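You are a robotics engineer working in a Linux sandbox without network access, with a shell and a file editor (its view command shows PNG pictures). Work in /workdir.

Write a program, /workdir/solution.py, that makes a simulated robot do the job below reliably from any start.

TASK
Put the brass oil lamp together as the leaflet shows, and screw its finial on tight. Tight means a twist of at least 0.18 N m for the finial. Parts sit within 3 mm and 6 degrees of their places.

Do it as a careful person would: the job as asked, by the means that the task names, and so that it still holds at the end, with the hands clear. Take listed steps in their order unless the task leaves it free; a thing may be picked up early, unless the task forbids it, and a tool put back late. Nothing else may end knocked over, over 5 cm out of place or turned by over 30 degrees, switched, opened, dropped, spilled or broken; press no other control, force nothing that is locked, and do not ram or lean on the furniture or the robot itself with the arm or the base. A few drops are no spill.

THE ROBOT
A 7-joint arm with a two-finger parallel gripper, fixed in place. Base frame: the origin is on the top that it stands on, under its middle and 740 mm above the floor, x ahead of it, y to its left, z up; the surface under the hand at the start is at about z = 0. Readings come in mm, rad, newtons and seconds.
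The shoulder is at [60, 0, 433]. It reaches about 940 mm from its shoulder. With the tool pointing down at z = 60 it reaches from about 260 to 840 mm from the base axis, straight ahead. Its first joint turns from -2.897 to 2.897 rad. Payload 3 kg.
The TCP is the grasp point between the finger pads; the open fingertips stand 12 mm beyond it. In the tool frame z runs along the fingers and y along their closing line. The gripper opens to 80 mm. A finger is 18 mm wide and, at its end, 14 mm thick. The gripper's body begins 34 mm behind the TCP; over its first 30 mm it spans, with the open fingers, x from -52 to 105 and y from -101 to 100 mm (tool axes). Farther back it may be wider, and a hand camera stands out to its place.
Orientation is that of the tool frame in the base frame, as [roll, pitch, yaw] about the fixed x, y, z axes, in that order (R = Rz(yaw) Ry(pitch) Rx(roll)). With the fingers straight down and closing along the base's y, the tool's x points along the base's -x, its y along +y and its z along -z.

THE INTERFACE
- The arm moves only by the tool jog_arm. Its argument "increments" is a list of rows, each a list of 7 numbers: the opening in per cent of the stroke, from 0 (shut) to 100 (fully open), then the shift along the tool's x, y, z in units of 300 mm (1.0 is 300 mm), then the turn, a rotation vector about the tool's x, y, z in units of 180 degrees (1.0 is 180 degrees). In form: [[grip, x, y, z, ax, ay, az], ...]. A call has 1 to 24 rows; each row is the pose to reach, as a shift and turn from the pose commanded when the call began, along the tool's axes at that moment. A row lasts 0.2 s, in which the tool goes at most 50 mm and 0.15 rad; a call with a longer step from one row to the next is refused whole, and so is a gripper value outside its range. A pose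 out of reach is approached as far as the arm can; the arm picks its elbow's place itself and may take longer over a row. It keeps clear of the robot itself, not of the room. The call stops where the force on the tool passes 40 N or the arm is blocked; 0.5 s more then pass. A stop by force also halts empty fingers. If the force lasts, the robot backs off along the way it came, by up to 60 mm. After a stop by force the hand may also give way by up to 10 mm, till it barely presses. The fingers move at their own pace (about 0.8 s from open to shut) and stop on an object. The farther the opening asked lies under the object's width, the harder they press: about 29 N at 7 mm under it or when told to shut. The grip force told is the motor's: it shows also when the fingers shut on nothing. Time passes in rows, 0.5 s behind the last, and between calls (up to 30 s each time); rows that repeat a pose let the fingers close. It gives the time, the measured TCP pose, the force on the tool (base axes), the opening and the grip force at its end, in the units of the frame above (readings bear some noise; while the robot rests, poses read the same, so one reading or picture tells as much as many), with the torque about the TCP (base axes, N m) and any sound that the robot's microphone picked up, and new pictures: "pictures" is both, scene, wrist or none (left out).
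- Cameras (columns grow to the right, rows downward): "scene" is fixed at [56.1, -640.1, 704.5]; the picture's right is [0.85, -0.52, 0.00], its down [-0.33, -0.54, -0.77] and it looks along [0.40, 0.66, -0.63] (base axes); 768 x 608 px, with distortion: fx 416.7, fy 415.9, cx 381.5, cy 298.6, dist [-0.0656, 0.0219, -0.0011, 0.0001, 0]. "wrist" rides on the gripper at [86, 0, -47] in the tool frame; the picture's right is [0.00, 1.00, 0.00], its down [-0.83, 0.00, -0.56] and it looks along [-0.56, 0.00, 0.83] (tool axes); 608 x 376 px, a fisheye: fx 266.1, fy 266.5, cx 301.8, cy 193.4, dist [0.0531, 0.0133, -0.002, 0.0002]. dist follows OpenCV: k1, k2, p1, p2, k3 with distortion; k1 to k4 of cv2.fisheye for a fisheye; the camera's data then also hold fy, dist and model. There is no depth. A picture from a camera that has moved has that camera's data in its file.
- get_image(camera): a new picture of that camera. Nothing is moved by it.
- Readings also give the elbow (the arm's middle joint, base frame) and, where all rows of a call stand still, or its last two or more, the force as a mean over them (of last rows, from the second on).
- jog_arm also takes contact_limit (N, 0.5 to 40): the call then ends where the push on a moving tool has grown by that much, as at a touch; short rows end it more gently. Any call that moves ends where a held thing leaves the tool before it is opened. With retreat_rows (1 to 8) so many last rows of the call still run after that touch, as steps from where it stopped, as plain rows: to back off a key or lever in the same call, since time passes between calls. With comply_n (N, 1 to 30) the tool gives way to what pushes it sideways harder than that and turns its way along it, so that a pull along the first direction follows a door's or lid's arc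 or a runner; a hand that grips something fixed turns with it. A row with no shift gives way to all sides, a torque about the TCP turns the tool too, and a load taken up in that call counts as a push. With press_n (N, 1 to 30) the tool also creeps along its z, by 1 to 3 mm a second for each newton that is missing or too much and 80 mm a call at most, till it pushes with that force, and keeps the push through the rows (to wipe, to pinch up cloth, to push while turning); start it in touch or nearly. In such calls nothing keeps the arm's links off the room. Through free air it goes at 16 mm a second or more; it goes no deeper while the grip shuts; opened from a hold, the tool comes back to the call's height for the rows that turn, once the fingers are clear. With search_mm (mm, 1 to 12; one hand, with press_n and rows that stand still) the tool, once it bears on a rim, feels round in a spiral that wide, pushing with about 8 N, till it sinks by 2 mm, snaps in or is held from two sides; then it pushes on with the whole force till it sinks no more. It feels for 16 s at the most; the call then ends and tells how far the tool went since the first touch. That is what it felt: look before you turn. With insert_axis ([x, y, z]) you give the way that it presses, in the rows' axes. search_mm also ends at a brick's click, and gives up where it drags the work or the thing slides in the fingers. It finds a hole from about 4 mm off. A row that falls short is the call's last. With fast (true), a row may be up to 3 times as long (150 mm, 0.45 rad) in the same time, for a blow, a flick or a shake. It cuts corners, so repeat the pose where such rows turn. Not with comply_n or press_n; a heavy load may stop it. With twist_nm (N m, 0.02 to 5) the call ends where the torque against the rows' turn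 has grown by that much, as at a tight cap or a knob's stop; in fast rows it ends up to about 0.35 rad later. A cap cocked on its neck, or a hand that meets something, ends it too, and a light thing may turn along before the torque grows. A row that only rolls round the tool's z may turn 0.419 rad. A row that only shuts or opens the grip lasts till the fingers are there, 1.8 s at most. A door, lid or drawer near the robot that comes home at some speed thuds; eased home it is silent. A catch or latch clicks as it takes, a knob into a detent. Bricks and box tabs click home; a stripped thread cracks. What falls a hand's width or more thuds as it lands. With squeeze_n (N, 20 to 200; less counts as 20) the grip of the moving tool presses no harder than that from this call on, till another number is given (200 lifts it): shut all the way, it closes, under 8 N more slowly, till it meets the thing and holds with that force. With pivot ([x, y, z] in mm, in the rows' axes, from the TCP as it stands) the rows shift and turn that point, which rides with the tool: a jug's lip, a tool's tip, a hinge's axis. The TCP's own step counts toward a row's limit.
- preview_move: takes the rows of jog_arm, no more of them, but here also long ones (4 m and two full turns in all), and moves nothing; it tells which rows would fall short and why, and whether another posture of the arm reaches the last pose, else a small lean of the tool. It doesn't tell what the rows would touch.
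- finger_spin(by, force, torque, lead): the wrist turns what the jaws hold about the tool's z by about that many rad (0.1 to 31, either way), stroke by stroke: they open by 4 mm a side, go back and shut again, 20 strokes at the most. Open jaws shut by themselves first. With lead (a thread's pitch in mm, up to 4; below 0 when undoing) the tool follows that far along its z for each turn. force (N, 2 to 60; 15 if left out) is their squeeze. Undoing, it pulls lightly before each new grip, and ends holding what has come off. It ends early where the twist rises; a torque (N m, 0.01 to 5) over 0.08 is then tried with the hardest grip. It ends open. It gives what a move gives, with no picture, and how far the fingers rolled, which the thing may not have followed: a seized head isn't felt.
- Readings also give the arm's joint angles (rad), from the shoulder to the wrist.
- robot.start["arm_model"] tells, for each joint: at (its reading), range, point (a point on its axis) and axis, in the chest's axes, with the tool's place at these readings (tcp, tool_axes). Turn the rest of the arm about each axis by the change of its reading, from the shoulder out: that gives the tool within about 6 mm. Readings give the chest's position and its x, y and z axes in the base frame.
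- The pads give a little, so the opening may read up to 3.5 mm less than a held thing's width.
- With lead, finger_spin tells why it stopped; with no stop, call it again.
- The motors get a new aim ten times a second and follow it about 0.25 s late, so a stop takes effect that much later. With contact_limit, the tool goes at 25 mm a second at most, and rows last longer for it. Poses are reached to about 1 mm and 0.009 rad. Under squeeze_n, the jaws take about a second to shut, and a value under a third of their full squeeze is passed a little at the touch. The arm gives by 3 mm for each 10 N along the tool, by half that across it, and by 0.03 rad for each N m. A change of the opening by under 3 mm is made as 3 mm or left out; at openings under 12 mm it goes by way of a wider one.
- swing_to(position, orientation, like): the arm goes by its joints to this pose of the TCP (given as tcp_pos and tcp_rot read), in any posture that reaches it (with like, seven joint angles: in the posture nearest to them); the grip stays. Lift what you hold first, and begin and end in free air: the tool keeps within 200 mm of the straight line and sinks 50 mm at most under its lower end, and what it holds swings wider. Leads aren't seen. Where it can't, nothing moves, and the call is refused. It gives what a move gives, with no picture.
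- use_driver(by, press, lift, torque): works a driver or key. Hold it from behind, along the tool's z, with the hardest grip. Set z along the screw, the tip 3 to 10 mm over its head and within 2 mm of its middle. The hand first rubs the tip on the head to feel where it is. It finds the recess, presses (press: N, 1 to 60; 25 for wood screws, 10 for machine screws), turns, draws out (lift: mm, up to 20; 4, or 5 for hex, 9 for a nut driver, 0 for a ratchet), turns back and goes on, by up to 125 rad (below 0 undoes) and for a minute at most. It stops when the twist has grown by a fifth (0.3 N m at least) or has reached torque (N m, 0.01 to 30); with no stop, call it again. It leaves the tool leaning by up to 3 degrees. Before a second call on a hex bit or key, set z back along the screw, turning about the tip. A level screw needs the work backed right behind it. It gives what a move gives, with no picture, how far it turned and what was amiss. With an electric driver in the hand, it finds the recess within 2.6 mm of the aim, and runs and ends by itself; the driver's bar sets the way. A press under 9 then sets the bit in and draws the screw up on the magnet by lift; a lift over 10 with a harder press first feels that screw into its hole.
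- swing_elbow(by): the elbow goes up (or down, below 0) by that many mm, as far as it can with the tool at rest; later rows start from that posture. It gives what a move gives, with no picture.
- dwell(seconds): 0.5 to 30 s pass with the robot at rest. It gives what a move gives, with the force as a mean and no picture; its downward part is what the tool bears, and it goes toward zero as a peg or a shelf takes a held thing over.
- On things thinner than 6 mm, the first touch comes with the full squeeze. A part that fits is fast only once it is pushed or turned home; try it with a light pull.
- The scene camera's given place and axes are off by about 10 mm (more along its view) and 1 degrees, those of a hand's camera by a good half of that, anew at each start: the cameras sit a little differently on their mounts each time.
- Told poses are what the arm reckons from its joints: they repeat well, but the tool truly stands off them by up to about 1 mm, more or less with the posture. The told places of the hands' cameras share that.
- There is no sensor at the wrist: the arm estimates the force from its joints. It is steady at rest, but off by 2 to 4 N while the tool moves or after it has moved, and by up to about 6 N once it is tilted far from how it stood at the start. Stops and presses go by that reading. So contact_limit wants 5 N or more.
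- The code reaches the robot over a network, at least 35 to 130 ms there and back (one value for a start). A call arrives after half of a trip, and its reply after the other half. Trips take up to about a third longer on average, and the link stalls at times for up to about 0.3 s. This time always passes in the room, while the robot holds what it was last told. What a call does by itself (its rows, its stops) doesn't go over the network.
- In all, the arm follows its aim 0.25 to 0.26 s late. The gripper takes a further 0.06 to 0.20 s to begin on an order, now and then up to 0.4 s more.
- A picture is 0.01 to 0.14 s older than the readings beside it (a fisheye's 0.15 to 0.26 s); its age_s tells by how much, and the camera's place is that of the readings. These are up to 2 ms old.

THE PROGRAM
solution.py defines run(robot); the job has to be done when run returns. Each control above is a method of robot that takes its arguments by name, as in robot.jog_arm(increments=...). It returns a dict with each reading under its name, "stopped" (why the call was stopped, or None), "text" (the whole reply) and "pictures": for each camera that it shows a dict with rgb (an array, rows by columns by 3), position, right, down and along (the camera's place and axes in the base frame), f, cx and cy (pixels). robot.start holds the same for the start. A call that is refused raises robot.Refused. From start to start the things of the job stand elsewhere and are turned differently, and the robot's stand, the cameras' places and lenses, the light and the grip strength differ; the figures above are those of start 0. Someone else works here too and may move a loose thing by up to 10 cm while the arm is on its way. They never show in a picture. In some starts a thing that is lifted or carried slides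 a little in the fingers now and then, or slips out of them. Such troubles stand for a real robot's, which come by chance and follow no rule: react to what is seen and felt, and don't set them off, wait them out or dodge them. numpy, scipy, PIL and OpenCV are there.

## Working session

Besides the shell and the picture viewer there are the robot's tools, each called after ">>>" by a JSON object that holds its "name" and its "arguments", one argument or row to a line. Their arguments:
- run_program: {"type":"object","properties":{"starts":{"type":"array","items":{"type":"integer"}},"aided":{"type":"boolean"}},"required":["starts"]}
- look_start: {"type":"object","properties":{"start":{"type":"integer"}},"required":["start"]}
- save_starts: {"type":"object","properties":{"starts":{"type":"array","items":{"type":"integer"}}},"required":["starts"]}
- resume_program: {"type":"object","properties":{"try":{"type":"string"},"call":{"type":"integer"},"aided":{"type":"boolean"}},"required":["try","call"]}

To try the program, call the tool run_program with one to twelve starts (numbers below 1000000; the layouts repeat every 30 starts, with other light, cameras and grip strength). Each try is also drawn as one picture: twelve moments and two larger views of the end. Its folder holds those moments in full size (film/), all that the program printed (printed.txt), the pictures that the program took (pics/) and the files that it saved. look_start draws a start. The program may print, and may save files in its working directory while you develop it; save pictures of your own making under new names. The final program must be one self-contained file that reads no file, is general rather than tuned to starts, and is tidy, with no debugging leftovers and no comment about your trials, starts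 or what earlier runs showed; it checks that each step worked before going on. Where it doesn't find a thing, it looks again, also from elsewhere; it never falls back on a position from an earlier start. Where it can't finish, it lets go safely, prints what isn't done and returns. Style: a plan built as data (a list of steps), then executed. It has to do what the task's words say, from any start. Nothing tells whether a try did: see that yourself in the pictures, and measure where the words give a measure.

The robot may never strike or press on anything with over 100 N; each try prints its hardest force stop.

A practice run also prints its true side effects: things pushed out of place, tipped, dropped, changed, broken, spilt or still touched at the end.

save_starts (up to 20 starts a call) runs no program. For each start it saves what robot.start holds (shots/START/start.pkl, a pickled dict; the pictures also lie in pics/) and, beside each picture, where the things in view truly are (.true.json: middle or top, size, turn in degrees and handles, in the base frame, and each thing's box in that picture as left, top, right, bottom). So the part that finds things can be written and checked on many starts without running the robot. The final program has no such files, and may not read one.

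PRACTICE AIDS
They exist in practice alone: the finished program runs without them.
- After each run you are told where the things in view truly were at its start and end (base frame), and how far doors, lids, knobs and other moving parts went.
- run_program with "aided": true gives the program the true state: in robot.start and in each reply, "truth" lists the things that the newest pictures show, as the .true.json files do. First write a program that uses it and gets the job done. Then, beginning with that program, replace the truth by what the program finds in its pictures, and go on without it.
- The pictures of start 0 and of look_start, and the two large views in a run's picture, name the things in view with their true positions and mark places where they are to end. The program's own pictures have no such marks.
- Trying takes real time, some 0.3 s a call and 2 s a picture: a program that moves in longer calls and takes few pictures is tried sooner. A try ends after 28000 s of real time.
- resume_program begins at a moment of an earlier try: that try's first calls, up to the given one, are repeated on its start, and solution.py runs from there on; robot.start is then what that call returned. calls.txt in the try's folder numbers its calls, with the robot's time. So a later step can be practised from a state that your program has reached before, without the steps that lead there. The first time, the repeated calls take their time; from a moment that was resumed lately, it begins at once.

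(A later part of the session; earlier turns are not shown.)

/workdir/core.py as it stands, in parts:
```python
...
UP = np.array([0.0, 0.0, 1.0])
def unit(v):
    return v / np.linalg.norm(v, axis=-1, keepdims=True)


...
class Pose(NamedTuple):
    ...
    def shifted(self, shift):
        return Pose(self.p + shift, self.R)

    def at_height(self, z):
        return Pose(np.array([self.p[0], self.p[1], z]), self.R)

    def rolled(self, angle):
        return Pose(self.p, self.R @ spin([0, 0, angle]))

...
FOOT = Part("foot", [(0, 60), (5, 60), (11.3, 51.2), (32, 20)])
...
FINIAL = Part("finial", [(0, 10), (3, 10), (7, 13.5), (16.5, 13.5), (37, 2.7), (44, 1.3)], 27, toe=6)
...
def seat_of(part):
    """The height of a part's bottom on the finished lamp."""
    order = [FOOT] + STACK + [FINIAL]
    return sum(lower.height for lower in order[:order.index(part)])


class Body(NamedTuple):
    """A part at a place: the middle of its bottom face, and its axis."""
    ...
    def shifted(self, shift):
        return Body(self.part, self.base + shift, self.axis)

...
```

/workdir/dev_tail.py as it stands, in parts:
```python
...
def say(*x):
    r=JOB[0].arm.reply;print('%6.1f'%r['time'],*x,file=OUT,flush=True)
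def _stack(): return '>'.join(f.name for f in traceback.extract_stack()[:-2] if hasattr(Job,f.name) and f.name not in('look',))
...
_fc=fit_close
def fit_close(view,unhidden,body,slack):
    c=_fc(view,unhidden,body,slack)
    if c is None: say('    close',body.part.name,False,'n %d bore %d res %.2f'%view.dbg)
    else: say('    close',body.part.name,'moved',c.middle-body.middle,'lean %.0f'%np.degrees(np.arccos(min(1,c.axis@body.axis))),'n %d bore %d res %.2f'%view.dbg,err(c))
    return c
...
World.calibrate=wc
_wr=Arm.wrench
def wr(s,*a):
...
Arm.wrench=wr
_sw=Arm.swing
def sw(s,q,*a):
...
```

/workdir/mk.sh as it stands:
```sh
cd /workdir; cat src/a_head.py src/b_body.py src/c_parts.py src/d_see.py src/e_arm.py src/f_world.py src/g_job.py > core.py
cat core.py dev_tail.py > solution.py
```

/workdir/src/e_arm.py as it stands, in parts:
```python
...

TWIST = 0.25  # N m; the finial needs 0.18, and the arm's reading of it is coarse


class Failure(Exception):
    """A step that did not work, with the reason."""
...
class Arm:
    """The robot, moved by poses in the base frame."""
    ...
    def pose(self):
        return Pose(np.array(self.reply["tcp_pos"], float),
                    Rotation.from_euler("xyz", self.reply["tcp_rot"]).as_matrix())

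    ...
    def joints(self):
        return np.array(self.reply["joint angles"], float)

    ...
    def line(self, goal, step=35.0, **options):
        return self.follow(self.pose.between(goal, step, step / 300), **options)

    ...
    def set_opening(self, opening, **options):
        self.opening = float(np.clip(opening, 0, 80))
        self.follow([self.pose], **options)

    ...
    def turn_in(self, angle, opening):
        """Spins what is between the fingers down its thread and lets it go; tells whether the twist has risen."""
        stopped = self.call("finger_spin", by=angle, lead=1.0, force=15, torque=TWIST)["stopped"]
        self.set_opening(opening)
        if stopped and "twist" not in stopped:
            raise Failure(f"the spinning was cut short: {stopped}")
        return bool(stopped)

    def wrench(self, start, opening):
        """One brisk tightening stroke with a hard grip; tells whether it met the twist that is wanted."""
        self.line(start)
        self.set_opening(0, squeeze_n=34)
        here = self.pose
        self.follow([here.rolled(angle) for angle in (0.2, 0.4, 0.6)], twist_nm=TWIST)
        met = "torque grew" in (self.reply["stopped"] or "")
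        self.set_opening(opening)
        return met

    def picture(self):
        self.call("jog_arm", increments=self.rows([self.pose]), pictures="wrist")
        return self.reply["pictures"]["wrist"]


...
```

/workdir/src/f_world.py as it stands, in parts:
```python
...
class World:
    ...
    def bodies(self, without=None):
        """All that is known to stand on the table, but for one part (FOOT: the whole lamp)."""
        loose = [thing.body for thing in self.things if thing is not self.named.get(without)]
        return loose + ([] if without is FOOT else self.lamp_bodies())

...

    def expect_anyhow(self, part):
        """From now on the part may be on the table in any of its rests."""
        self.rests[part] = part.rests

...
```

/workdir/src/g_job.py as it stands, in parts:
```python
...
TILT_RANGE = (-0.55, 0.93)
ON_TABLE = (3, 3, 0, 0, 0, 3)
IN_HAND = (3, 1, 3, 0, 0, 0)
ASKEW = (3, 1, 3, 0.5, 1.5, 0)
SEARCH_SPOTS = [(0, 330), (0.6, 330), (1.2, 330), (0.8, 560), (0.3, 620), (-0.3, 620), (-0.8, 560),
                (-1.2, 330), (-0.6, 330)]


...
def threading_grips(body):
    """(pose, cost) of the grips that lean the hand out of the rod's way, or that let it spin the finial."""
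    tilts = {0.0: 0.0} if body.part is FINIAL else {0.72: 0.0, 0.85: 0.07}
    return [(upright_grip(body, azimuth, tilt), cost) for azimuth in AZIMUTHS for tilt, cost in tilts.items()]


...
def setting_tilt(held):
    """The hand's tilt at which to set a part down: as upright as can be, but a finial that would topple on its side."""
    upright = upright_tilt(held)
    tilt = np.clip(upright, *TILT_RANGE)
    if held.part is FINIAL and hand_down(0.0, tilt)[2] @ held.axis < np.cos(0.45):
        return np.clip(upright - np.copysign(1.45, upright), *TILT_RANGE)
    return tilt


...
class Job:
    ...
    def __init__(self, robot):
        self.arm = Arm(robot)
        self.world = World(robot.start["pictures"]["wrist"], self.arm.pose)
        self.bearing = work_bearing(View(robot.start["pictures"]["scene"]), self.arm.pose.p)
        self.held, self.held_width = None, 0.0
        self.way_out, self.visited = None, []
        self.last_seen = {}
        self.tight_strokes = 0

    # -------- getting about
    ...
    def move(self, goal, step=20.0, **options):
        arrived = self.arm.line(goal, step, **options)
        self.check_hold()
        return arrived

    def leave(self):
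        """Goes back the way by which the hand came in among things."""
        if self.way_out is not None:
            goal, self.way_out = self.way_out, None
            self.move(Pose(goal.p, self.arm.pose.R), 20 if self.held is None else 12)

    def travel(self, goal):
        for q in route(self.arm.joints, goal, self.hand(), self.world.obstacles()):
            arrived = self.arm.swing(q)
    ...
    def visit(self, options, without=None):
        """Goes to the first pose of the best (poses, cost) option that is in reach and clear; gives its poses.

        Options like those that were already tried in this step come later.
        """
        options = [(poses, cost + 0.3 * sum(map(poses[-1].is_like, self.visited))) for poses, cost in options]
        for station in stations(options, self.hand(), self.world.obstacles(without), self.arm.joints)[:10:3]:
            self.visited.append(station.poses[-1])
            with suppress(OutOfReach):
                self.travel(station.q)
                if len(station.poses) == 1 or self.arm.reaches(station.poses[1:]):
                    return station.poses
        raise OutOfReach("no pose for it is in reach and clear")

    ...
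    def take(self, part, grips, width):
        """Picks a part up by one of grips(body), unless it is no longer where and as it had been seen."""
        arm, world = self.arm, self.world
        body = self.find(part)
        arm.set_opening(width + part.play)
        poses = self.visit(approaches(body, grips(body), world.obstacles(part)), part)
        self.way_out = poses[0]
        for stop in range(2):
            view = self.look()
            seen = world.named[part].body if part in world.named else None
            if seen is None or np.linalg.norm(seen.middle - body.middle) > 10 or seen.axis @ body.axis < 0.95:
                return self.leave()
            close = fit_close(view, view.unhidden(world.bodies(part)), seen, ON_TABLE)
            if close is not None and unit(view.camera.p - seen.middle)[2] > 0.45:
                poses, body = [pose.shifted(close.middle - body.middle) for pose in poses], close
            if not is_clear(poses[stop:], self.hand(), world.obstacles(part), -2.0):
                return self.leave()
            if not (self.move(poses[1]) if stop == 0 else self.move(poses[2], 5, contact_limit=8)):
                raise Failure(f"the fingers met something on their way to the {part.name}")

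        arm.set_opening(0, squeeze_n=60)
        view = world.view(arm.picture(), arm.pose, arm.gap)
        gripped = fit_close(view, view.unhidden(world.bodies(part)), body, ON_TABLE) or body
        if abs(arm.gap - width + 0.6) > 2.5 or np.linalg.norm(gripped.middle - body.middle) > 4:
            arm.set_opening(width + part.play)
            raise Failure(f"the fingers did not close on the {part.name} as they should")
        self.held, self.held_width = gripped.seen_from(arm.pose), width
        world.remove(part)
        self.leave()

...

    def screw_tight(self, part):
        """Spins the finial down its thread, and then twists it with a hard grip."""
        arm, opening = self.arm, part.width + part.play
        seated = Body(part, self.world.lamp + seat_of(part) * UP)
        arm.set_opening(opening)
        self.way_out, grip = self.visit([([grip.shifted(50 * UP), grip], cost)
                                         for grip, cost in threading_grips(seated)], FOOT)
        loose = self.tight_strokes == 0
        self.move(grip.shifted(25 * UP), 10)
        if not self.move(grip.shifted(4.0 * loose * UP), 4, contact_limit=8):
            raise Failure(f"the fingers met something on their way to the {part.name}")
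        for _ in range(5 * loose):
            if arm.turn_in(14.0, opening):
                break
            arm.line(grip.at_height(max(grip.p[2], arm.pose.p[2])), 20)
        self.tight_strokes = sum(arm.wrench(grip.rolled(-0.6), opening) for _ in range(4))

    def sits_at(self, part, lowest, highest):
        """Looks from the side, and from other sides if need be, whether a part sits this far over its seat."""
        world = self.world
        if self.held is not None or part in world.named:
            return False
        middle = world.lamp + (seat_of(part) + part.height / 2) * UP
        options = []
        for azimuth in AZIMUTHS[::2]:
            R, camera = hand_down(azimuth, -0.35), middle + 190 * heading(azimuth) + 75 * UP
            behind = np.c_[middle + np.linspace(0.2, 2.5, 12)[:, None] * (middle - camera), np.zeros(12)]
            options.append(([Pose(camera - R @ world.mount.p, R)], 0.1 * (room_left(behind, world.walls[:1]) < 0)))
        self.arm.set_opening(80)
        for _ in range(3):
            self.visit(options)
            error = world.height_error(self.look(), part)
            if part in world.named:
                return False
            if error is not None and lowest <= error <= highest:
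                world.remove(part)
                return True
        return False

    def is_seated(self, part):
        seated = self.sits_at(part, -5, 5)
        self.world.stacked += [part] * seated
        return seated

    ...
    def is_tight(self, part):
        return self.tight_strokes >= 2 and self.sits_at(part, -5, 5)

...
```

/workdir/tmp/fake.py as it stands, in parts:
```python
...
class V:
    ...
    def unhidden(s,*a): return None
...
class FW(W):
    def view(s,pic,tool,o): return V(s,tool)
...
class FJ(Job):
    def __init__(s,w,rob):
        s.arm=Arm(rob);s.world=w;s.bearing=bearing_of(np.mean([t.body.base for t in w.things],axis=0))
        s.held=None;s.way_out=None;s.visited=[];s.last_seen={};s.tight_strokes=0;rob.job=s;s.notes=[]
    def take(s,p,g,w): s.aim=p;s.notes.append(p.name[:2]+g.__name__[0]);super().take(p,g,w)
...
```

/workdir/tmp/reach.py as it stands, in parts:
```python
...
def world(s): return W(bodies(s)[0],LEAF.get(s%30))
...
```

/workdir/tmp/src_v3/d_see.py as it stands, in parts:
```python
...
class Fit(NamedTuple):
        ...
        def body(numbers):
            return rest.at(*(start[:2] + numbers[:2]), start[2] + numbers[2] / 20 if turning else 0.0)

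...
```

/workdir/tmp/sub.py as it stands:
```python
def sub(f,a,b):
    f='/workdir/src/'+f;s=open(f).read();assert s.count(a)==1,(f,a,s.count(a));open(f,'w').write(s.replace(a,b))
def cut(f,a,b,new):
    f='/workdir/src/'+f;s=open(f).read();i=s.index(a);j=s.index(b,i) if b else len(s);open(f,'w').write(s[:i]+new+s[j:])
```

View /workdir/tmp/m.png

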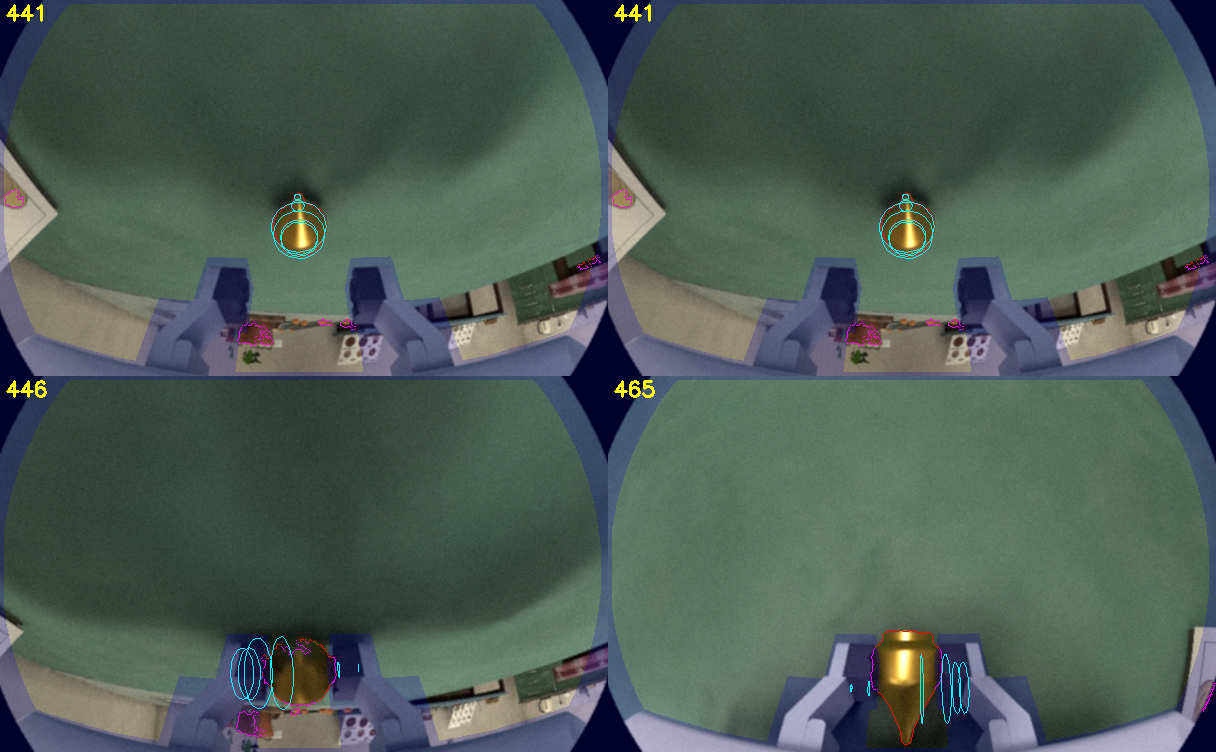

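```bash
cd /workdir; cat > tmp/e31.py <<'EOF'
import sys; sys.path.insert(0,'/workdir/tmp')
from sub import *
sub('g_job.py','np.copysign(1.45, upright)','np.copysign(1.61, upright)')
sub('g_job.py','''        if self.way_out is not None:
            goal, self.way_out = self.way_out, None
            self.move(Pose(goal.p, self.arm.pose.R), 20 if self.held is None else 12)
''','''        if self.way_out is not None:
            self.move(Pose(self.way_out.p, self.arm.pose.R), 20 if self.held is None else 12)
            if np.linalg.norm(self.arm.pose.p - self.way_out.p) > 12:
                raise Failure("the hand does not get clear")
            self.way_out = None
''')
sub('g_job.py','''        options = [(poses, cost + 0.3 *''','''        self.leave()
        options = [(poses, cost + 0.3 *''')
sub('g_job.py','''            close = fit_close(view, view.unhidden(world.bodies(part)), seen, ON_TABLE)
            if close is not None and unit(view.camera.p - seen.middle)[2] > 0.45:
''','''            if close := world.refine(view, seen):
''')
sub('g_job.py','''        view = world.view(arm.picture(), arm.pose, arm.gap)
        gripped = fit_close(view, view.unhidden(world.bodies(part)), body, ON_TABLE) or body
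''','''        gripped = world.refine(world.view(arm.picture(), arm.pose, arm.gap), body) or body
''')
sub('f_world.py','''    def expect_anyhow(''','''    def refine(self, view, body):
        """A body on the table as a close view shows it; None if the view is too flat or does not bear it out."""
        if unit(view.camera.p - body.middle)[2] < 0.45:
            return None
        return fit_close(view, view.unhidden(self.bodies(body.part)), body, ON_TABLE)

    def expect_anyhow(''')
sub('g_job.py','''ON_TABLE = (3, 3, 0, 0, 0, 3)
IN_HAND = (3, 1, 3, 0, 0, 0)
ASKEW = (3, 1, 3, 0.5, 1.5, 0)
''','')
sub('d_see.py','''def fit_close(view''','''ON_TABLE = (3, 3, 0, 0, 0, 3)
IN_HAND = (3, 1, 3, 0, 0, 0)
ASKEW = (3, 1, 3, 0.5, 1.5, 0)


def fit_close(view''')
cut('e_arm.py','    def wrench(','    def picture(','''    def wrench(self, place, opening):
        """Tightening strokes with a grip that slips before the thread could strip; tells whether all ran through."""
        start = Pose(place, self.pose.R).rolled(np.clip(self.joints[6] - STROKE, -2.6, 0.6) - self.joints[6])
        for _ in range(8):
            self.line(start)
            self.set_opening(0, squeeze_n=34)
            done = self.line(self.pose.rolled(STROKE)) and self.gap > opening / 2
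            self.set_opening(opening)
            if not done:
                return False
        return True

''')
sub('e_arm.py','''reading of it is coarse
''','''reading of it is coarse
STROKE = 0.8
''')
cut('g_job.py','    def screw_tight(self, part):','    def sits_at','''    def screw_tight(self, part):
        """Spins the finial down till the wrist has felt the twist twice, and then works it home with a hard grip."""
        arm, opening = self.arm, part.width + part.play
        seated = Body(part, self.world.lamp + seat_of(part) * UP)
        arm.set_opening(opening)
        self.way_out, grip = self.visit([([grip.shifted(50 * UP), grip], cost)
                                         for grip, cost in threading_grips(seated)], FOOT)
        self.move(grip.shifted(25 * UP), 10)
        if not self.move(grip.shifted(4.0 * (self.twists_felt == 0) * UP), 4, contact_limit=8):
            raise Failure(f"the fingers met something on their way to the {part.name}")
        for _ in range(5):
            self.twists_felt += arm.turn_in(14.0, opening)
            if self.twists_felt >= 2:
                self.wrenched = arm.wrench(grip.p, opening)
                return
            arm.line(Pose(grip.p, arm.pose.R).at_height(max(grip.p[2], arm.pose.p[2])), 3)

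''')
sub('g_job.py','self.tight_strokes = 0\n','self.twists_felt, self.wrenched = 0, False\n')
sub('g_job.py','return self.tight_strokes >= 2 and self.sits_at(part, -5, 5)','return self.wrenched and self.sits_at(part, -5, 5)')
sub('g_job.py','seated = self.sits_at(part, -5, 5)','seated = self.sits_at(part, -5, 6)')
EOF
python3 tmp/e31.py; sed -i 's/s.tight_strokes=0/s.twists_felt=0;s.wrenched=False/' tmp/fake.py; sed -n 1,47p tmp/fake.py
python3 - <<'EOF'
s=open('/workdir/dev_tail.py').read()
i=s.index('_wr=Arm.wrench');j=s.index('_sw=Arm.swing')
s=s[:i]+'''_so=Arm.set_opening
def so(s,o,**k):
    f=s.reply['finger_force'];_so(s,o,**k)
    if TR and o and _stack().startswith('screw') and s.pose.p[2]<225 and FINIAL in TR:
        s.picture();say('  yaw',TR[FINIAL]['yaw'],TR[FOOT]['yaw'],'N',f,'q7',s.joints[6])
Arm.set_opening=so
'''+s[j:]
open('/workdir/dev_tail.py','w').write(s)
EOF
sh mk.sh
```

```text
"""Kinematic stand-in for the robot, to try the planner on many layouts."""
import sys; sys.path.insert(0,'/workdir'); sys.path.insert(0,'/workdir/tmp')
from reach import *
import time,io,contextlib
np.set_printoptions(precision=2,suppress=True,linewidth=200)
core.fit_close=lambda v,u,b,s:b
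class V:
    def __init__(s,w,tool): s.w=w;s.tool=tool;s.camera=Pose(tool.p+tool.R@w.mount.p,None)
    def unhidden(s,*a): return None
    def round_spot(s,*a): return 1
    def on_level(s,*a): return s.w.lamp.copy()
class FW(W):
    def view(s,pic,tool,o): return V(s,tool)
    def take_in(s,*a): pass
    def height_error(s,*a): return 0
    def is_free(s,spot): return room_left(np.array([[*spot[:2], 30, 50], [*spot[:2], 100, 110]]), s.obstacles()[1:]) >= 0
def loose_ik(pose,q):
    lo,hi=core.JOINT_LOW,core.JOINT_HIGH
    r=solve_joints(pose,q)
    if r is None:
        core.JOINT_LOW,core.JOINT_HIGH=lo-0.05,hi+0.05;r=solve_joints(pose,q);core.JOINT_LOW,core.JOINT_HIGH=lo,hi
    return r
class Rob:
    class Refused(Exception): pass
    def __init__(s,q): s.q=q;s.gap=80;s.start=s.rep();s.swings=0;s.job=None;s.length=0
    def rep(s,stopped=None):
        P=tool_pose(s.q);return {'tcp_pos':P.p,'tcp_rot':Rotation.from_matrix(P.R).as_euler('xyz'),'joint angles':s.q,'finger_gap':s.gap,'stopped':stopped,'pictures':{'wrist':None}}
    def swing_to(s,position,like,orientation): s.length+=np.abs(s.q-like).max();s.q=np.array(like);s.swings+=1;return s.rep()
    def run(s,rows):
        P=tool_pose(s.q);q=s.q
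        for r in rows:
            for T in tool_pose(q).between(Pose(P.p+P.R@np.array(r[1:4])*300,P.R@spin(np.array(r[4:])*np.pi)),30,.2):
                n=loose_ik(T,q)
                if n is None: return q,False
                q=n
        return q,True
    def preview_move(s,increments): return {'text':'' if s.run(increments)[1] else 'would fall short'}
    def jog_arm(s,increments,pictures=None,twist_nm=None,press_n=None,**k):
        if press_n: increments=[[increments[0][0],0,0,8/300,0,0,0]]
        if twist_nm: return s.rep('torque grew')
        s.q,ok=s.run(increments);g=increments[-1][0]*.8
        if g>0: s.gap=g
        elif s.gap>0 and 'squeeze_n' in k:
            p=s.job.aim;t=s.job.world.named.get(p)
            s.gap=(p.height if t and abs(t.body.axis@tool_pose(s.q).R[:,1])>.7 else p.width)-.6
        return s.rep()
    def finger_spin(s,**k): s.gap=35;return s.rep('twist')
```

```bash
cd /workdir; sed -i 's/T0>2400/T0>4500/' dev_tail.py; sh mk.sh; OMP_NUM_THREADS=1 NP=2 timeout 570 python3 tmp/fake.py 6 26 2>&1 | cut -c1-200
```

```text
6 ok fim fie fim swings 49 len 61 16s 
26 ok fim fim swings 43 len 69 20s 
```

>>> {"name": "run_program", "arguments": {
  "starts": [15,16,17,19,20,21,23,24,25,27,28,29],
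  "aided": true
}}

```text
start 15: the program ran to its end; ended at 870 s after 366 calls; force stops 0; side effects: none; picture: runs/032_start15/film.png
truly, at the start (base frame, mm): lamp foot middle [527.0, 131.0, 103.0], turned 48.0 degrees; bell piece middle [297.0, 161.0, 9.0], turned -139.0 degrees; vase piece middle [592.0, 248.0, 15.0], turned 121.0 degrees; disc piece middle [217.0, -110.0, 6.0], turned -4.0 degrees; spool piece middle [477.0, 41.0, 12.0], turned 169.0 degrees; large oil dish middle [412.0, -54.0, 13.0], turned 130.0 degrees; ball piece middle [412.0, 76.0, 10.0], turned 124.0 degrees; small oil dish middle [691.0, 233.0, 11.0], turned 37.0 degrees; cone piece middle [325.0, -115.0, 6.0], turned 151.0 degrees; finial middle [753.0, 309.0, 14.0], turned -62.0 degrees; leaflet middle [735.0, -20.0, 133.0], turned -132.0 degrees
truly, at the end (base frame, mm): lamp foot middle [528.0, 142.0, 103.0], turned 18.0 degrees; bell piece middle [529.0, 142.0, 41.0], turned 171.0 degrees; vase piece middle [528.0, 142.0, 65.0], turned 40.0 degrees; disc piece middle [528.0, 142.0, 86.0], turned 16.0 degrees; large oil dish middle [528.0, 142.0, 129.0], turned 89.0 degrees; small oil dish middle [529.0, 141.0, 173.0], turned -54.0 degrees; cone piece middle [529.0, 141.0, 190.0], turned 149.0 degrees; finial middle [528.0, 142.0, 218.0], turned 4.0 degrees; leaflet middle [735.0, -20.0, 133.0], turned -132.0 degrees
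screw the finial tight: the fingers met something on their way to the finial
screw the finial tight: the fingers met something on their way to the finial
Stopped, as it did not work in 6 attempts. Not done: screw the finial tight

start 16: the program ran to its end; ended at 803 s after 340 calls; force stops 0; side effects: none; picture: runs/032_start16/film.png
truly, at the start (base frame, mm): lamp foot middle [302.0, 389.0, 103.0], turned -68.0 degrees; bell piece middle [263.0, 133.0, 9.0], turned -123.0 degrees; vase piece middle [695.0, 367.0, 15.0], turned -39.0 degrees; disc piece middle [333.0, 11.0, 6.0], turned -90.0 degrees; spool piece middle [325.0, 102.0, 12.0], turned -177.0 degrees; large oil dish middle [438.0, 250.0, 13.0], turned 114.0 degrees; ball piece middle [544.0, 406.0, 10.0], turned -172.0 degrees; small oil dish middle [602.0, 263.0, 11.0], turned 46.0 degrees; cone piece middle [239.0, 275.0, 6.0], turned 81.0 degrees; finial middle [477.0, 387.0, 14.0], turned -12.0 degrees; leaflet middle [601.0, 18.0, 133.0], turned -137.0 degrees
truly, at the end (base frame, mm): lamp foot middle [302.0, 389.0, 103.0], turned -68.0 degrees; bell piece middle [303.0, 389.0, 41.0], turned -90.0 degrees; vase piece middle [303.0, 389.0, 65.0], turned -79.0 degrees; disc piece middle [302.0, 390.0, 86.0], turned -81.0 degrees; large oil dish middle [302.0, 389.0, 129.0], turned 109.0 degrees; ball piece middle [303.0, 389.0, 152.0], turned -114.0 degrees; small oil dish middle [302.0, 389.0, 173.0], turned 25.0 degrees; cone piece middle [303.0, 389.0, 190.0], turned 150.0 degrees; finial middle [302.0, 389.0, 218.0], turned -97.0 degrees; leaflet middle [601.0, 18.0, 133.0], turned -137.0 degrees
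start the finial on its thread: the finial slipped out of the fingers
The lamp is put together and its finial is tight.

start 17: the program ran to its end; ended at 335 s after 170 calls; force stops 0; side effects: none; picture: runs/032_start17/film.png
truly, at the start (base frame, mm): lamp foot middle [408.0, -19.0, 103.0], turned 139.0 degrees; bell piece middle [203.0, -44.0, 9.0], turned -164.0 degrees; vase piece middle [669.0, 350.0, 15.0], turned -80.0 degrees; disc piece middle [265.0, 129.0, 6.0], turned 102.0 degrees; spool piece middle [352.0, 72.0, 12.0], turned 137.0 degrees; large oil dish middle [327.0, -147.0, 13.0], turned 118.0 degrees; ball piece middle [397.0, 182.0, 10.0], turned -48.0 degrees; small oil dish middle [682.0, 81.0, 11.0], turned -117.0 degrees; cone piece middle [245.0, -282.0, 6.0], turned -61.0 degrees; finial middle [587.0, 16.0, 14.0], turned -97.0 degrees
truly, at the end (base frame, mm): lamp foot middle [448.0, -103.0, 103.0], turned 139.0 degrees; bell piece middle [447.0, -102.0, 41.0], turned -164.0 degrees; vase piece middle [448.0, -103.0, 65.0], turned 179.0 degrees; disc piece middle [447.0, -102.0, 86.0], turned 51.0 degrees; spool piece middle [448.0, -103.0, 104.0], turned 88.0 degrees; large oil dish middle [331.0, -157.0, 13.0], turned 120.0 degrees; ball piece middle [397.0, 182.0, 10.0], turned -48.0 degrees; small oil dish middle [682.0, 81.0, 11.0], turned -117.0 degrees; cone piece middle [245.0, -282.0, 6.0], turned -61.0 degrees; finial middle [587.0, 16.0, 14.0], turned -97.0 degrees; leaflet middle [562.0, -234.0, 133.0], turned -132.0 degrees
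put the large dish on the rod: the large dish slipped out of the fingers
put the large dish on the rod: the fingers met something on their way to the large dish
put the large dish on the rod: the fingers met something on their way to the large dish
put the large dish on the rod: the fingers met something on their way to the large dish
put the large dish on the rod: the fingers met something on their way to the large dish
put the large dish on the rod: the fingers met something on their way to the large dish
Stopped, as it did not work in 6 attempts. Not done: put the large dish on the rod; put the ball on the rod; put the small dish on the rod; put the cone on the rod; start the finial on its thread; screw the finial tight

start 19: the program ran to its end; ended at 831 s after 357 calls; force stops 2, the hardest at 48 N; side effects: none; picture: runs/032_start19/film.png
truly, at the start (base frame, mm): lamp foot middle [280.0, 494.0, 103.0], turned -138.0 degrees; bell piece middle [190.0, 368.0, 9.0], turned -107.0 degrees; vase piece middle [7.0, 757.0, 15.0], turned 130.0 degrees; disc piece middle [68.0, 460.0, 6.0], turned 21.0 degrees; spool piece middle [49.0, 565.0, 12.0], turned -86.0 degrees; large oil dish middle [301.0, 270.0, 13.0], turned 89.0 degrees; ball piece middle [112.0, 576.0, 10.0], turned -112.0 degrees; small oil dish middle [222.0, 773.0, 11.0], turned 31.0 degrees; cone piece middle [453.0, 230.0, 6.0], turned 106.0 degrees; finial middle [155.0, 468.0, 14.0], turned -85.0 degrees; leaflet middle [511.0, 545.0, 133.0], turned -89.0 degrees
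truly, at the end (base frame, mm): lamp foot middle [280.0, 494.0, 103.0], turned -138.0 degrees; bell piece middle [280.0, 495.0, 41.0], turned -135.0 degrees; vase piece middle [279.0, 494.0, 65.0], turned 19.0 degrees; disc piece middle [280.0, 494.0, 86.0], turned -3.0 degrees; large oil dish middle [280.0, 494.0, 129.0], turned 72.0 degrees; ball piece middle [280.0, 495.0, 152.0], turned -152.0 degrees; small oil dish middle [279.0, 495.0, 173.0], turned 121.0 degrees; cone piece middle [280.0, 494.0, 190.0], turned -174.0 degrees; finial middle [280.0, 494.0, 218.0], turned -83.0 degrees; leaflet middle [511.0, 545.0, 133.0], turned -89.0 degrees
put the small dish on the rod: the arm does not get where it should
put the cone on the rod: the arm does not get where it should
put the cone on the rod: the cone slipped out of the fingers
The lamp is put together and its finial is tight.

start 20: the program ran to its end; ended at 1201 s after 369 calls; force stops 0; side effects: none; picture: runs/032_start20/film.png
truly, at the start (base frame, mm): lamp foot middle [497.0, 265.0, 103.0], turned 86.0 degrees; bell piece middle [338.0, 32.0, 9.0], turned -116.0 degrees; vase piece middle [660.0, 232.0, 15.0], turned 125.0 degrees; disc piece middle [470.0, -182.0, 6.0], turned 145.0 degrees; spool piece middle [363.0, 219.0, 12.0], turned -15.0 degrees; large oil dish middle [480.0, -21.0, 13.0], turned 167.0 degrees; ball piece middle [579.0, 386.0, 10.0], turned 64.0 degrees; small oil dish middle [701.0, 155.0, 11.0], turned 45.0 degrees; cone piece middle [391.0, -167.0, 6.0], turned -173.0 degrees; finial middle [577.0, 125.0, 14.0], turned 48.0 degrees
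truly, at the end (base frame, mm): lamp foot middle [485.0, 269.0, 103.0], turned 64.0 degrees; bell piece middle [485.0, 270.0, 41.0], turned -118.0 degrees; vase piece middle [485.0, 269.0, 65.0], turned 86.0 degrees; disc piece middle [485.0, 269.0, 86.0], turned -137.0 degrees; large oil dish middle [485.0, 269.0, 129.0], turned 124.0 degrees; ball piece middle [485.0, 269.0, 152.0], turned -10.0 degrees; small oil dish middle [485.0, 269.0, 173.0], turned -88.0 degrees; cone piece middle [485.0, 269.0, 190.0], turned -167.0 degrees; finial middle [485.0, 269.0, 218.0], turned -104.0 degrees; leaflet middle [723.0, -67.0, 133.0], turned -129.0 degrees
put the small dish on the rod: the small dish slipped out of the fingers
screw the finial tight: the fingers met something on their way to the finial
screw the finial tight: the fingers met something on their way to the finial
screw the finial tight: the fingers met something on their way to the finial
screw the finial tight: the spinning was cut short: it turns too hard, or the strokes slip, at about 0.21 N m
Stopped, as it did not work in 6 attempts. Not done: screw the finial tight

start 21: the program ran to its end; ended at 802 s after 341 calls; force stops 0; side effects: none; picture: runs/032_start21/film.png
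truly, at the start (base frame, mm): lamp foot middle [435.0, 177.0, 103.0], turned -51.0 degrees; bell piece middle [333.0, -25.0, 9.0], turned -132.0 degrees; vase piece middle [488.0, 291.0, 15.0], turned 133.0 degrees; disc piece middle [309.0, -182.0, 6.0], turned 33.0 degrees; spool piece middle [406.0, 51.0, 12.0], turned -136.0 degrees; large oil dish middle [497.0, -21.0, 13.0], turned 117.0 degrees; ball piece middle [557.0, 283.0, 10.0], turned -131.0 degrees; small oil dish middle [648.0, 107.0, 11.0], turned 109.0 degrees; cone piece middle [399.0, -103.0, 6.0], turned 139.0 degrees; finial middle [611.0, 191.0, 14.0], turned -148.0 degrees
truly, at the end (base frame, mm): lamp foot middle [435.0, 173.0, 103.0], turned -51.0 degrees; bell piece middle [436.0, 173.0, 41.0], turned -99.0 degrees; vase piece middle [436.0, 173.0, 65.0], turned 119.0 degrees; disc piece middle [436.0, 173.0, 86.0], turned 74.0 degrees; large oil dish middle [436.0, 173.0, 129.0], turned 115.0 degrees; ball piece middle [436.0, 173.0, 152.0], turned -180.0 degrees; small oil dish middle [436.0, 173.0, 173.0], turned 77.0 degrees; cone piece middle [436.0, 173.0, 190.0], turned 138.0 degrees; finial middle [435.0, 173.0, 218.0], turned 3.0 degrees; leaflet middle [649.0, -158.0, 133.0], turned -133.0 degrees
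put the spool on the rod: the spool slipped out of the fingers
The lamp is put together and its finial is tight.

start 23: the program ran to its end; ended at 930 s after 406 calls; force stops 0; side effects: none; picture: runs/032_start23/film.png
truly, at the start (base frame, mm): lamp foot middle [453.0, 41.0, 103.0], turned 153.0 degrees; bell piece middle [258.0, -19.0, 9.0], turned -111.0 degrees; vase piece middle [635.0, 340.0, 15.0], turned 139.0 degrees; disc piece middle [388.0, -310.0, 6.0], turned 168.0 degrees; spool piece middle [456.0, 213.0, 12.0], turned 5.0 degrees; large oil dish middle [379.0, -103.0, 13.0], turned -132.0 degrees; ball piece middle [447.0, 374.0, 10.0], turned 80.0 degrees; small oil dish middle [595.0, 165.0, 11.0], turned 166.0 degrees; cone piece middle [327.0, -184.0, 6.0], turned -104.0 degrees; finial middle [760.0, 190.0, 14.0], turned -106.0 degrees; leaflet middle [649.0, -94.0, 133.0], turned -132.0 degrees
truly, at the end (base frame, mm): lamp foot middle [445.0, 43.0, 103.0], turned 61.0 degrees; bell piece middle [446.0, 44.0, 41.0], turned 168.0 degrees; vase piece middle [446.0, 44.0, 65.0], turned -34.0 degrees; disc piece middle [445.0, 44.0, 86.0], turned 176.0 degrees; spool piece middle [445.0, 43.0, 104.0], turned -167.0 degrees; large oil dish middle [445.0, 43.0, 129.0], turned 85.0 degrees; ball piece middle [445.0, 43.0, 152.0], turned -87.0 degrees; small oil dish middle [445.0, 43.0, 173.0], turned -7.0 degrees; cone piece middle [446.0, 43.0, 190.0], turned -117.0 degrees; finial middle [445.0, 43.0, 218.0], turned 148.0 degrees; leaflet middle [649.0, -94.0, 133.0], turned -132.0 degrees
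screw the finial tight: the fingers met something on their way to the finial
screw the finial tight: the fingers met something on their way to the finial
Stopped, as it did not work in 6 attempts. Not done: screw the finial tight

start 24: the program ran to its end; ended at 858 s after 326 calls; force stops 0; side effects: none; picture: runs/032_start24/film.png
truly, at the start (base frame, mm): lamp foot middle [237.0, 493.0, 103.0], turned -169.0 degrees; bell piece middle [232.0, 228.0, 9.0], turned -89.0 degrees; vase piece middle [345.0, 642.0, 15.0], turned 114.0 degrees; disc piece middle [409.0, 5.0, 6.0], turned -91.0 degrees; spool piece middle [93.0, 662.0, 12.0], turned -145.0 degrees; large oil dish middle [321.0, 273.0, 13.0], turned -179.0 degrees; ball piece middle [276.0, 669.0, 10.0], turned -10.0 degrees; small oil dish middle [78.0, 350.0, 11.0], turned 118.0 degrees; cone piece middle [172.0, 288.0, 6.0], turned -49.0 degrees; finial middle [191.0, 632.0, 14.0], turned 159.0 degrees; leaflet middle [509.0, 355.0, 133.0], turned -93.0 degrees
truly, at the end (base frame, mm): lamp foot middle [237.0, 492.0, 103.0], turned -171.0 degrees; bell piece middle [237.0, 492.0, 41.0], turned 78.0 degrees; vase piece middle [237.0, 492.0, 65.0], turned 141.0 degrees; disc piece middle [237.0, 493.0, 86.0], turned 7.0 degrees; large oil dish middle [237.0, 492.0, 129.0], turned 159.0 degrees; ball piece middle [238.0, 493.0, 152.0], turned -63.0 degrees; small oil dish middle [237.0, 492.0, 173.0], turned 85.0 degrees; cone piece middle [237.0, 493.0, 190.0], turned -11.0 degrees; finial middle [237.0, 492.0, 218.0], turned -86.0 degrees; leaflet middle [509.0, 355.0, 133.0], turned -93.0 degrees
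The lamp is put together and its finial is tight.

start 25: the program ran to its end; ended at 910 s after 356 calls; force stops 0; side effects: none; picture: runs/032_start25/film.png
truly, at the start (base frame, mm): lamp foot middle [473.0, 133.0, 103.0], turned 47.0 degrees; bell piece middle [204.0, -92.0, 9.0], turned -155.0 degrees; vase piece middle [432.0, 0.0, 15.0], turned -123.0 degrees; disc piece middle [210.0, -210.0, 6.0], turned 40.0 degrees; spool piece middle [272.0, 61.0, 12.0], turned 143.0 degrees; large oil dish middle [326.0, -133.0, 13.0], turned -42.0 degrees; ball piece middle [602.0, 85.0, 10.0], turned 46.0 degrees; small oil dish middle [621.0, 361.0, 11.0], turned 9.0 degrees; cone piece middle [345.0, 18.0, 6.0], turned 109.0 degrees; finial middle [713.0, 71.0, 14.0], turned -92.0 degrees; leaflet middle [549.0, -243.0, 133.0], turned -138.0 degrees
truly, at the end (base frame, mm): lamp foot middle [484.0, 128.0, 103.0], turned -27.0 degrees; bell piece middle [485.0, 127.0, 41.0], turned -179.0 degrees; vase piece middle [484.0, 128.0, 65.0], turned -176.0 degrees; disc piece middle [484.0, 127.0, 86.0], turned 6.0 degrees; large oil dish middle [485.0, 128.0, 129.0], turned -86.0 degrees; small oil dish middle [484.0, 127.0, 173.0], turned -145.0 degrees; cone piece middle [484.0, 128.0, 190.0], turned 75.0 degrees; finial middle [484.0, 128.0, 218.0], turned -21.0 degrees; leaflet middle [549.0, -243.0, 133.0], turned -138.0 degrees
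screw the finial tight: the fingers met something on their way to the finial
Stopped, as it did not work in 6 attempts. Not done: screw the finial tight

start 27: the program ran to its end; ended at 738 s after 315 calls; force stops 0; side effects: none; picture: runs/032_start27/film.png
truly, at the start (base frame, mm): lamp foot middle [428.0, 4.0, 103.0], turned 32.0 degrees; bell piece middle [257.0, -66.0, 9.0], turned -113.0 degrees; vase piece middle [750.0, 323.0, 15.0], turned -137.0 degrees; disc piece middle [336.0, 98.0, 6.0], turned 93.0 degrees; spool piece middle [664.0, 124.0, 12.0], turned 17.0 degrees; large oil dish middle [321.0, -191.0, 13.0], turned -123.0 degrees; ball piece middle [649.0, 258.0, 10.0], turned 158.0 degrees; small oil dish middle [504.0, 165.0, 11.0], turned -85.0 degrees; cone piece middle [305.0, -358.0, 6.0], turned -62.0 degrees; finial middle [399.0, 232.0, 14.0], turned 161.0 degrees
truly, at the end (base frame, mm): lamp foot middle [428.0, 4.0, 103.0], turned 32.0 degrees; bell piece middle [428.0, 4.0, 41.0], turned -94.0 degrees; vase piece middle [428.0, 4.0, 65.0], turned 83.0 degrees; disc piece middle [428.0, 4.0, 86.0], turned 63.0 degrees; large oil dish middle [428.0, 4.0, 129.0], turned -23.0 degrees; ball piece middle [429.0, 4.0, 152.0], turned 67.0 degrees; small oil dish middle [429.0, 4.0, 173.0], turned -176.0 degrees; cone piece middle [429.0, 4.0, 190.0], turned 48.0 degrees; finial middle [428.0, 4.0, 218.0], turned -122.0 degrees; leaflet middle [622.0, -152.0, 133.0], turned -133.0 degrees
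The lamp is put together and its finial is tight.

start 28: the program ran to its end; ended at 1033 s after 330 calls; force stops 0; side effects: none; picture: runs/032_start28/film.png
truly, at the start (base frame, mm): lamp foot middle [385.0, 224.0, 103.0], turned -40.0 degrees; bell piece middle [314.0, 121.0, 9.0], turned -99.0 degrees; vase piece middle [647.0, 204.0, 15.0], turned -111.0 degrees; disc piece middle [176.0, 50.0, 6.0], turned -103.0 degrees; spool piece middle [505.0, 32.0, 12.0], turned 87.0 degrees; large oil dish middle [336.0, -86.0, 13.0], turned 75.0 degrees; ball piece middle [500.0, 315.0, 10.0], turned 53.0 degrees; small oil dish middle [738.0, 280.0, 11.0], turned 4.0 degrees; cone piece middle [416.0, 61.0, 6.0], turned -92.0 degrees; finial middle [470.0, 119.0, 14.0], turned 31.0 degrees
truly, at the end (base frame, mm): lamp foot middle [385.0, 224.0, 103.0], turned -44.0 degrees; bell piece middle [384.0, 224.0, 41.0], turned -53.0 degrees; vase piece middle [384.0, 223.0, 65.0], turned -145.0 degrees; disc piece middle [384.0, 224.0, 86.0], turned -97.0 degrees; spool piece middle [385.0, 223.0, 104.0], turned 43.0 degrees; large oil dish middle [384.0, 224.0, 129.0], turned 111.0 degrees; ball piece middle [385.0, 224.0, 152.0], turned -13.0 degrees; small oil dish middle [385.0, 223.0, 173.0], turned -81.0 degrees; cone piece middle [385.0, 223.0, 190.0], turned -77.0 degrees; finial middle [385.0, 224.0, 218.0], turned -95.0 degrees; leaflet middle [705.0, -10.0, 133.0], turned -136.0 degrees
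screw the finial tight: the spinning was cut short: it turns too hard, or the strokes slip, at about 0.24 N m
The lamp is put together and its finial is tight.

start 29: the program ran to its end; ended at 900 s after 355 calls; force stops 0; side effects: none; picture: runs/032_start29/film.png
truly, at the start (base frame, mm): lamp foot middle [470.0, 136.0, 103.0], turned -51.0 degrees; bell piece middle [293.0, 112.0, 9.0], turned -141.0 degrees; vase piece middle [593.0, 480.0, 15.0], turned 141.0 degrees; disc piece middle [274.0, -40.0, 6.0], turned 34.0 degrees; spool piece middle [595.0, 296.0, 12.0], turned -46.0 degrees; large oil dish middle [407.0, -11.0, 13.0], turned -135.0 degrees; ball piece middle [777.0, 427.0, 10.0], turned -116.0 degrees; small oil dish middle [399.0, 266.0, 11.0], turned 42.0 degrees; cone piece middle [306.0, 226.0, 6.0], turned 144.0 degrees; finial middle [577.0, 183.0, 14.0], turned -8.0 degrees; leaflet middle [644.0, -69.0, 133.0], turned -131.0 degrees
truly, at the end (base frame, mm): lamp foot middle [470.0, 136.0, 103.0], turned -53.0 degrees; bell piece middle [471.0, 136.0, 41.0], turned -164.0 degrees; vase piece middle [471.0, 136.0, 65.0], turned 61.0 degrees; disc piece middle [470.0, 136.0, 86.0], turned 58.0 degrees; large oil dish middle [471.0, 135.0, 129.0], turned -61.0 degrees; ball piece middle [471.0, 135.0, 152.0], turned 173.0 degrees; small oil dish middle [470.0, 135.0, 173.0], turned 13.0 degrees; cone piece middle [470.0, 135.0, 190.0], turned 132.0 degrees; finial middle [470.0, 136.0, 218.0], turned -7.0 degrees; leaflet middle [644.0, -69.0, 133.0], turned -131.0 degrees
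put the spool on the rod: the spool slipped out of the fingers
The lamp is put together and its finial is tight.
```

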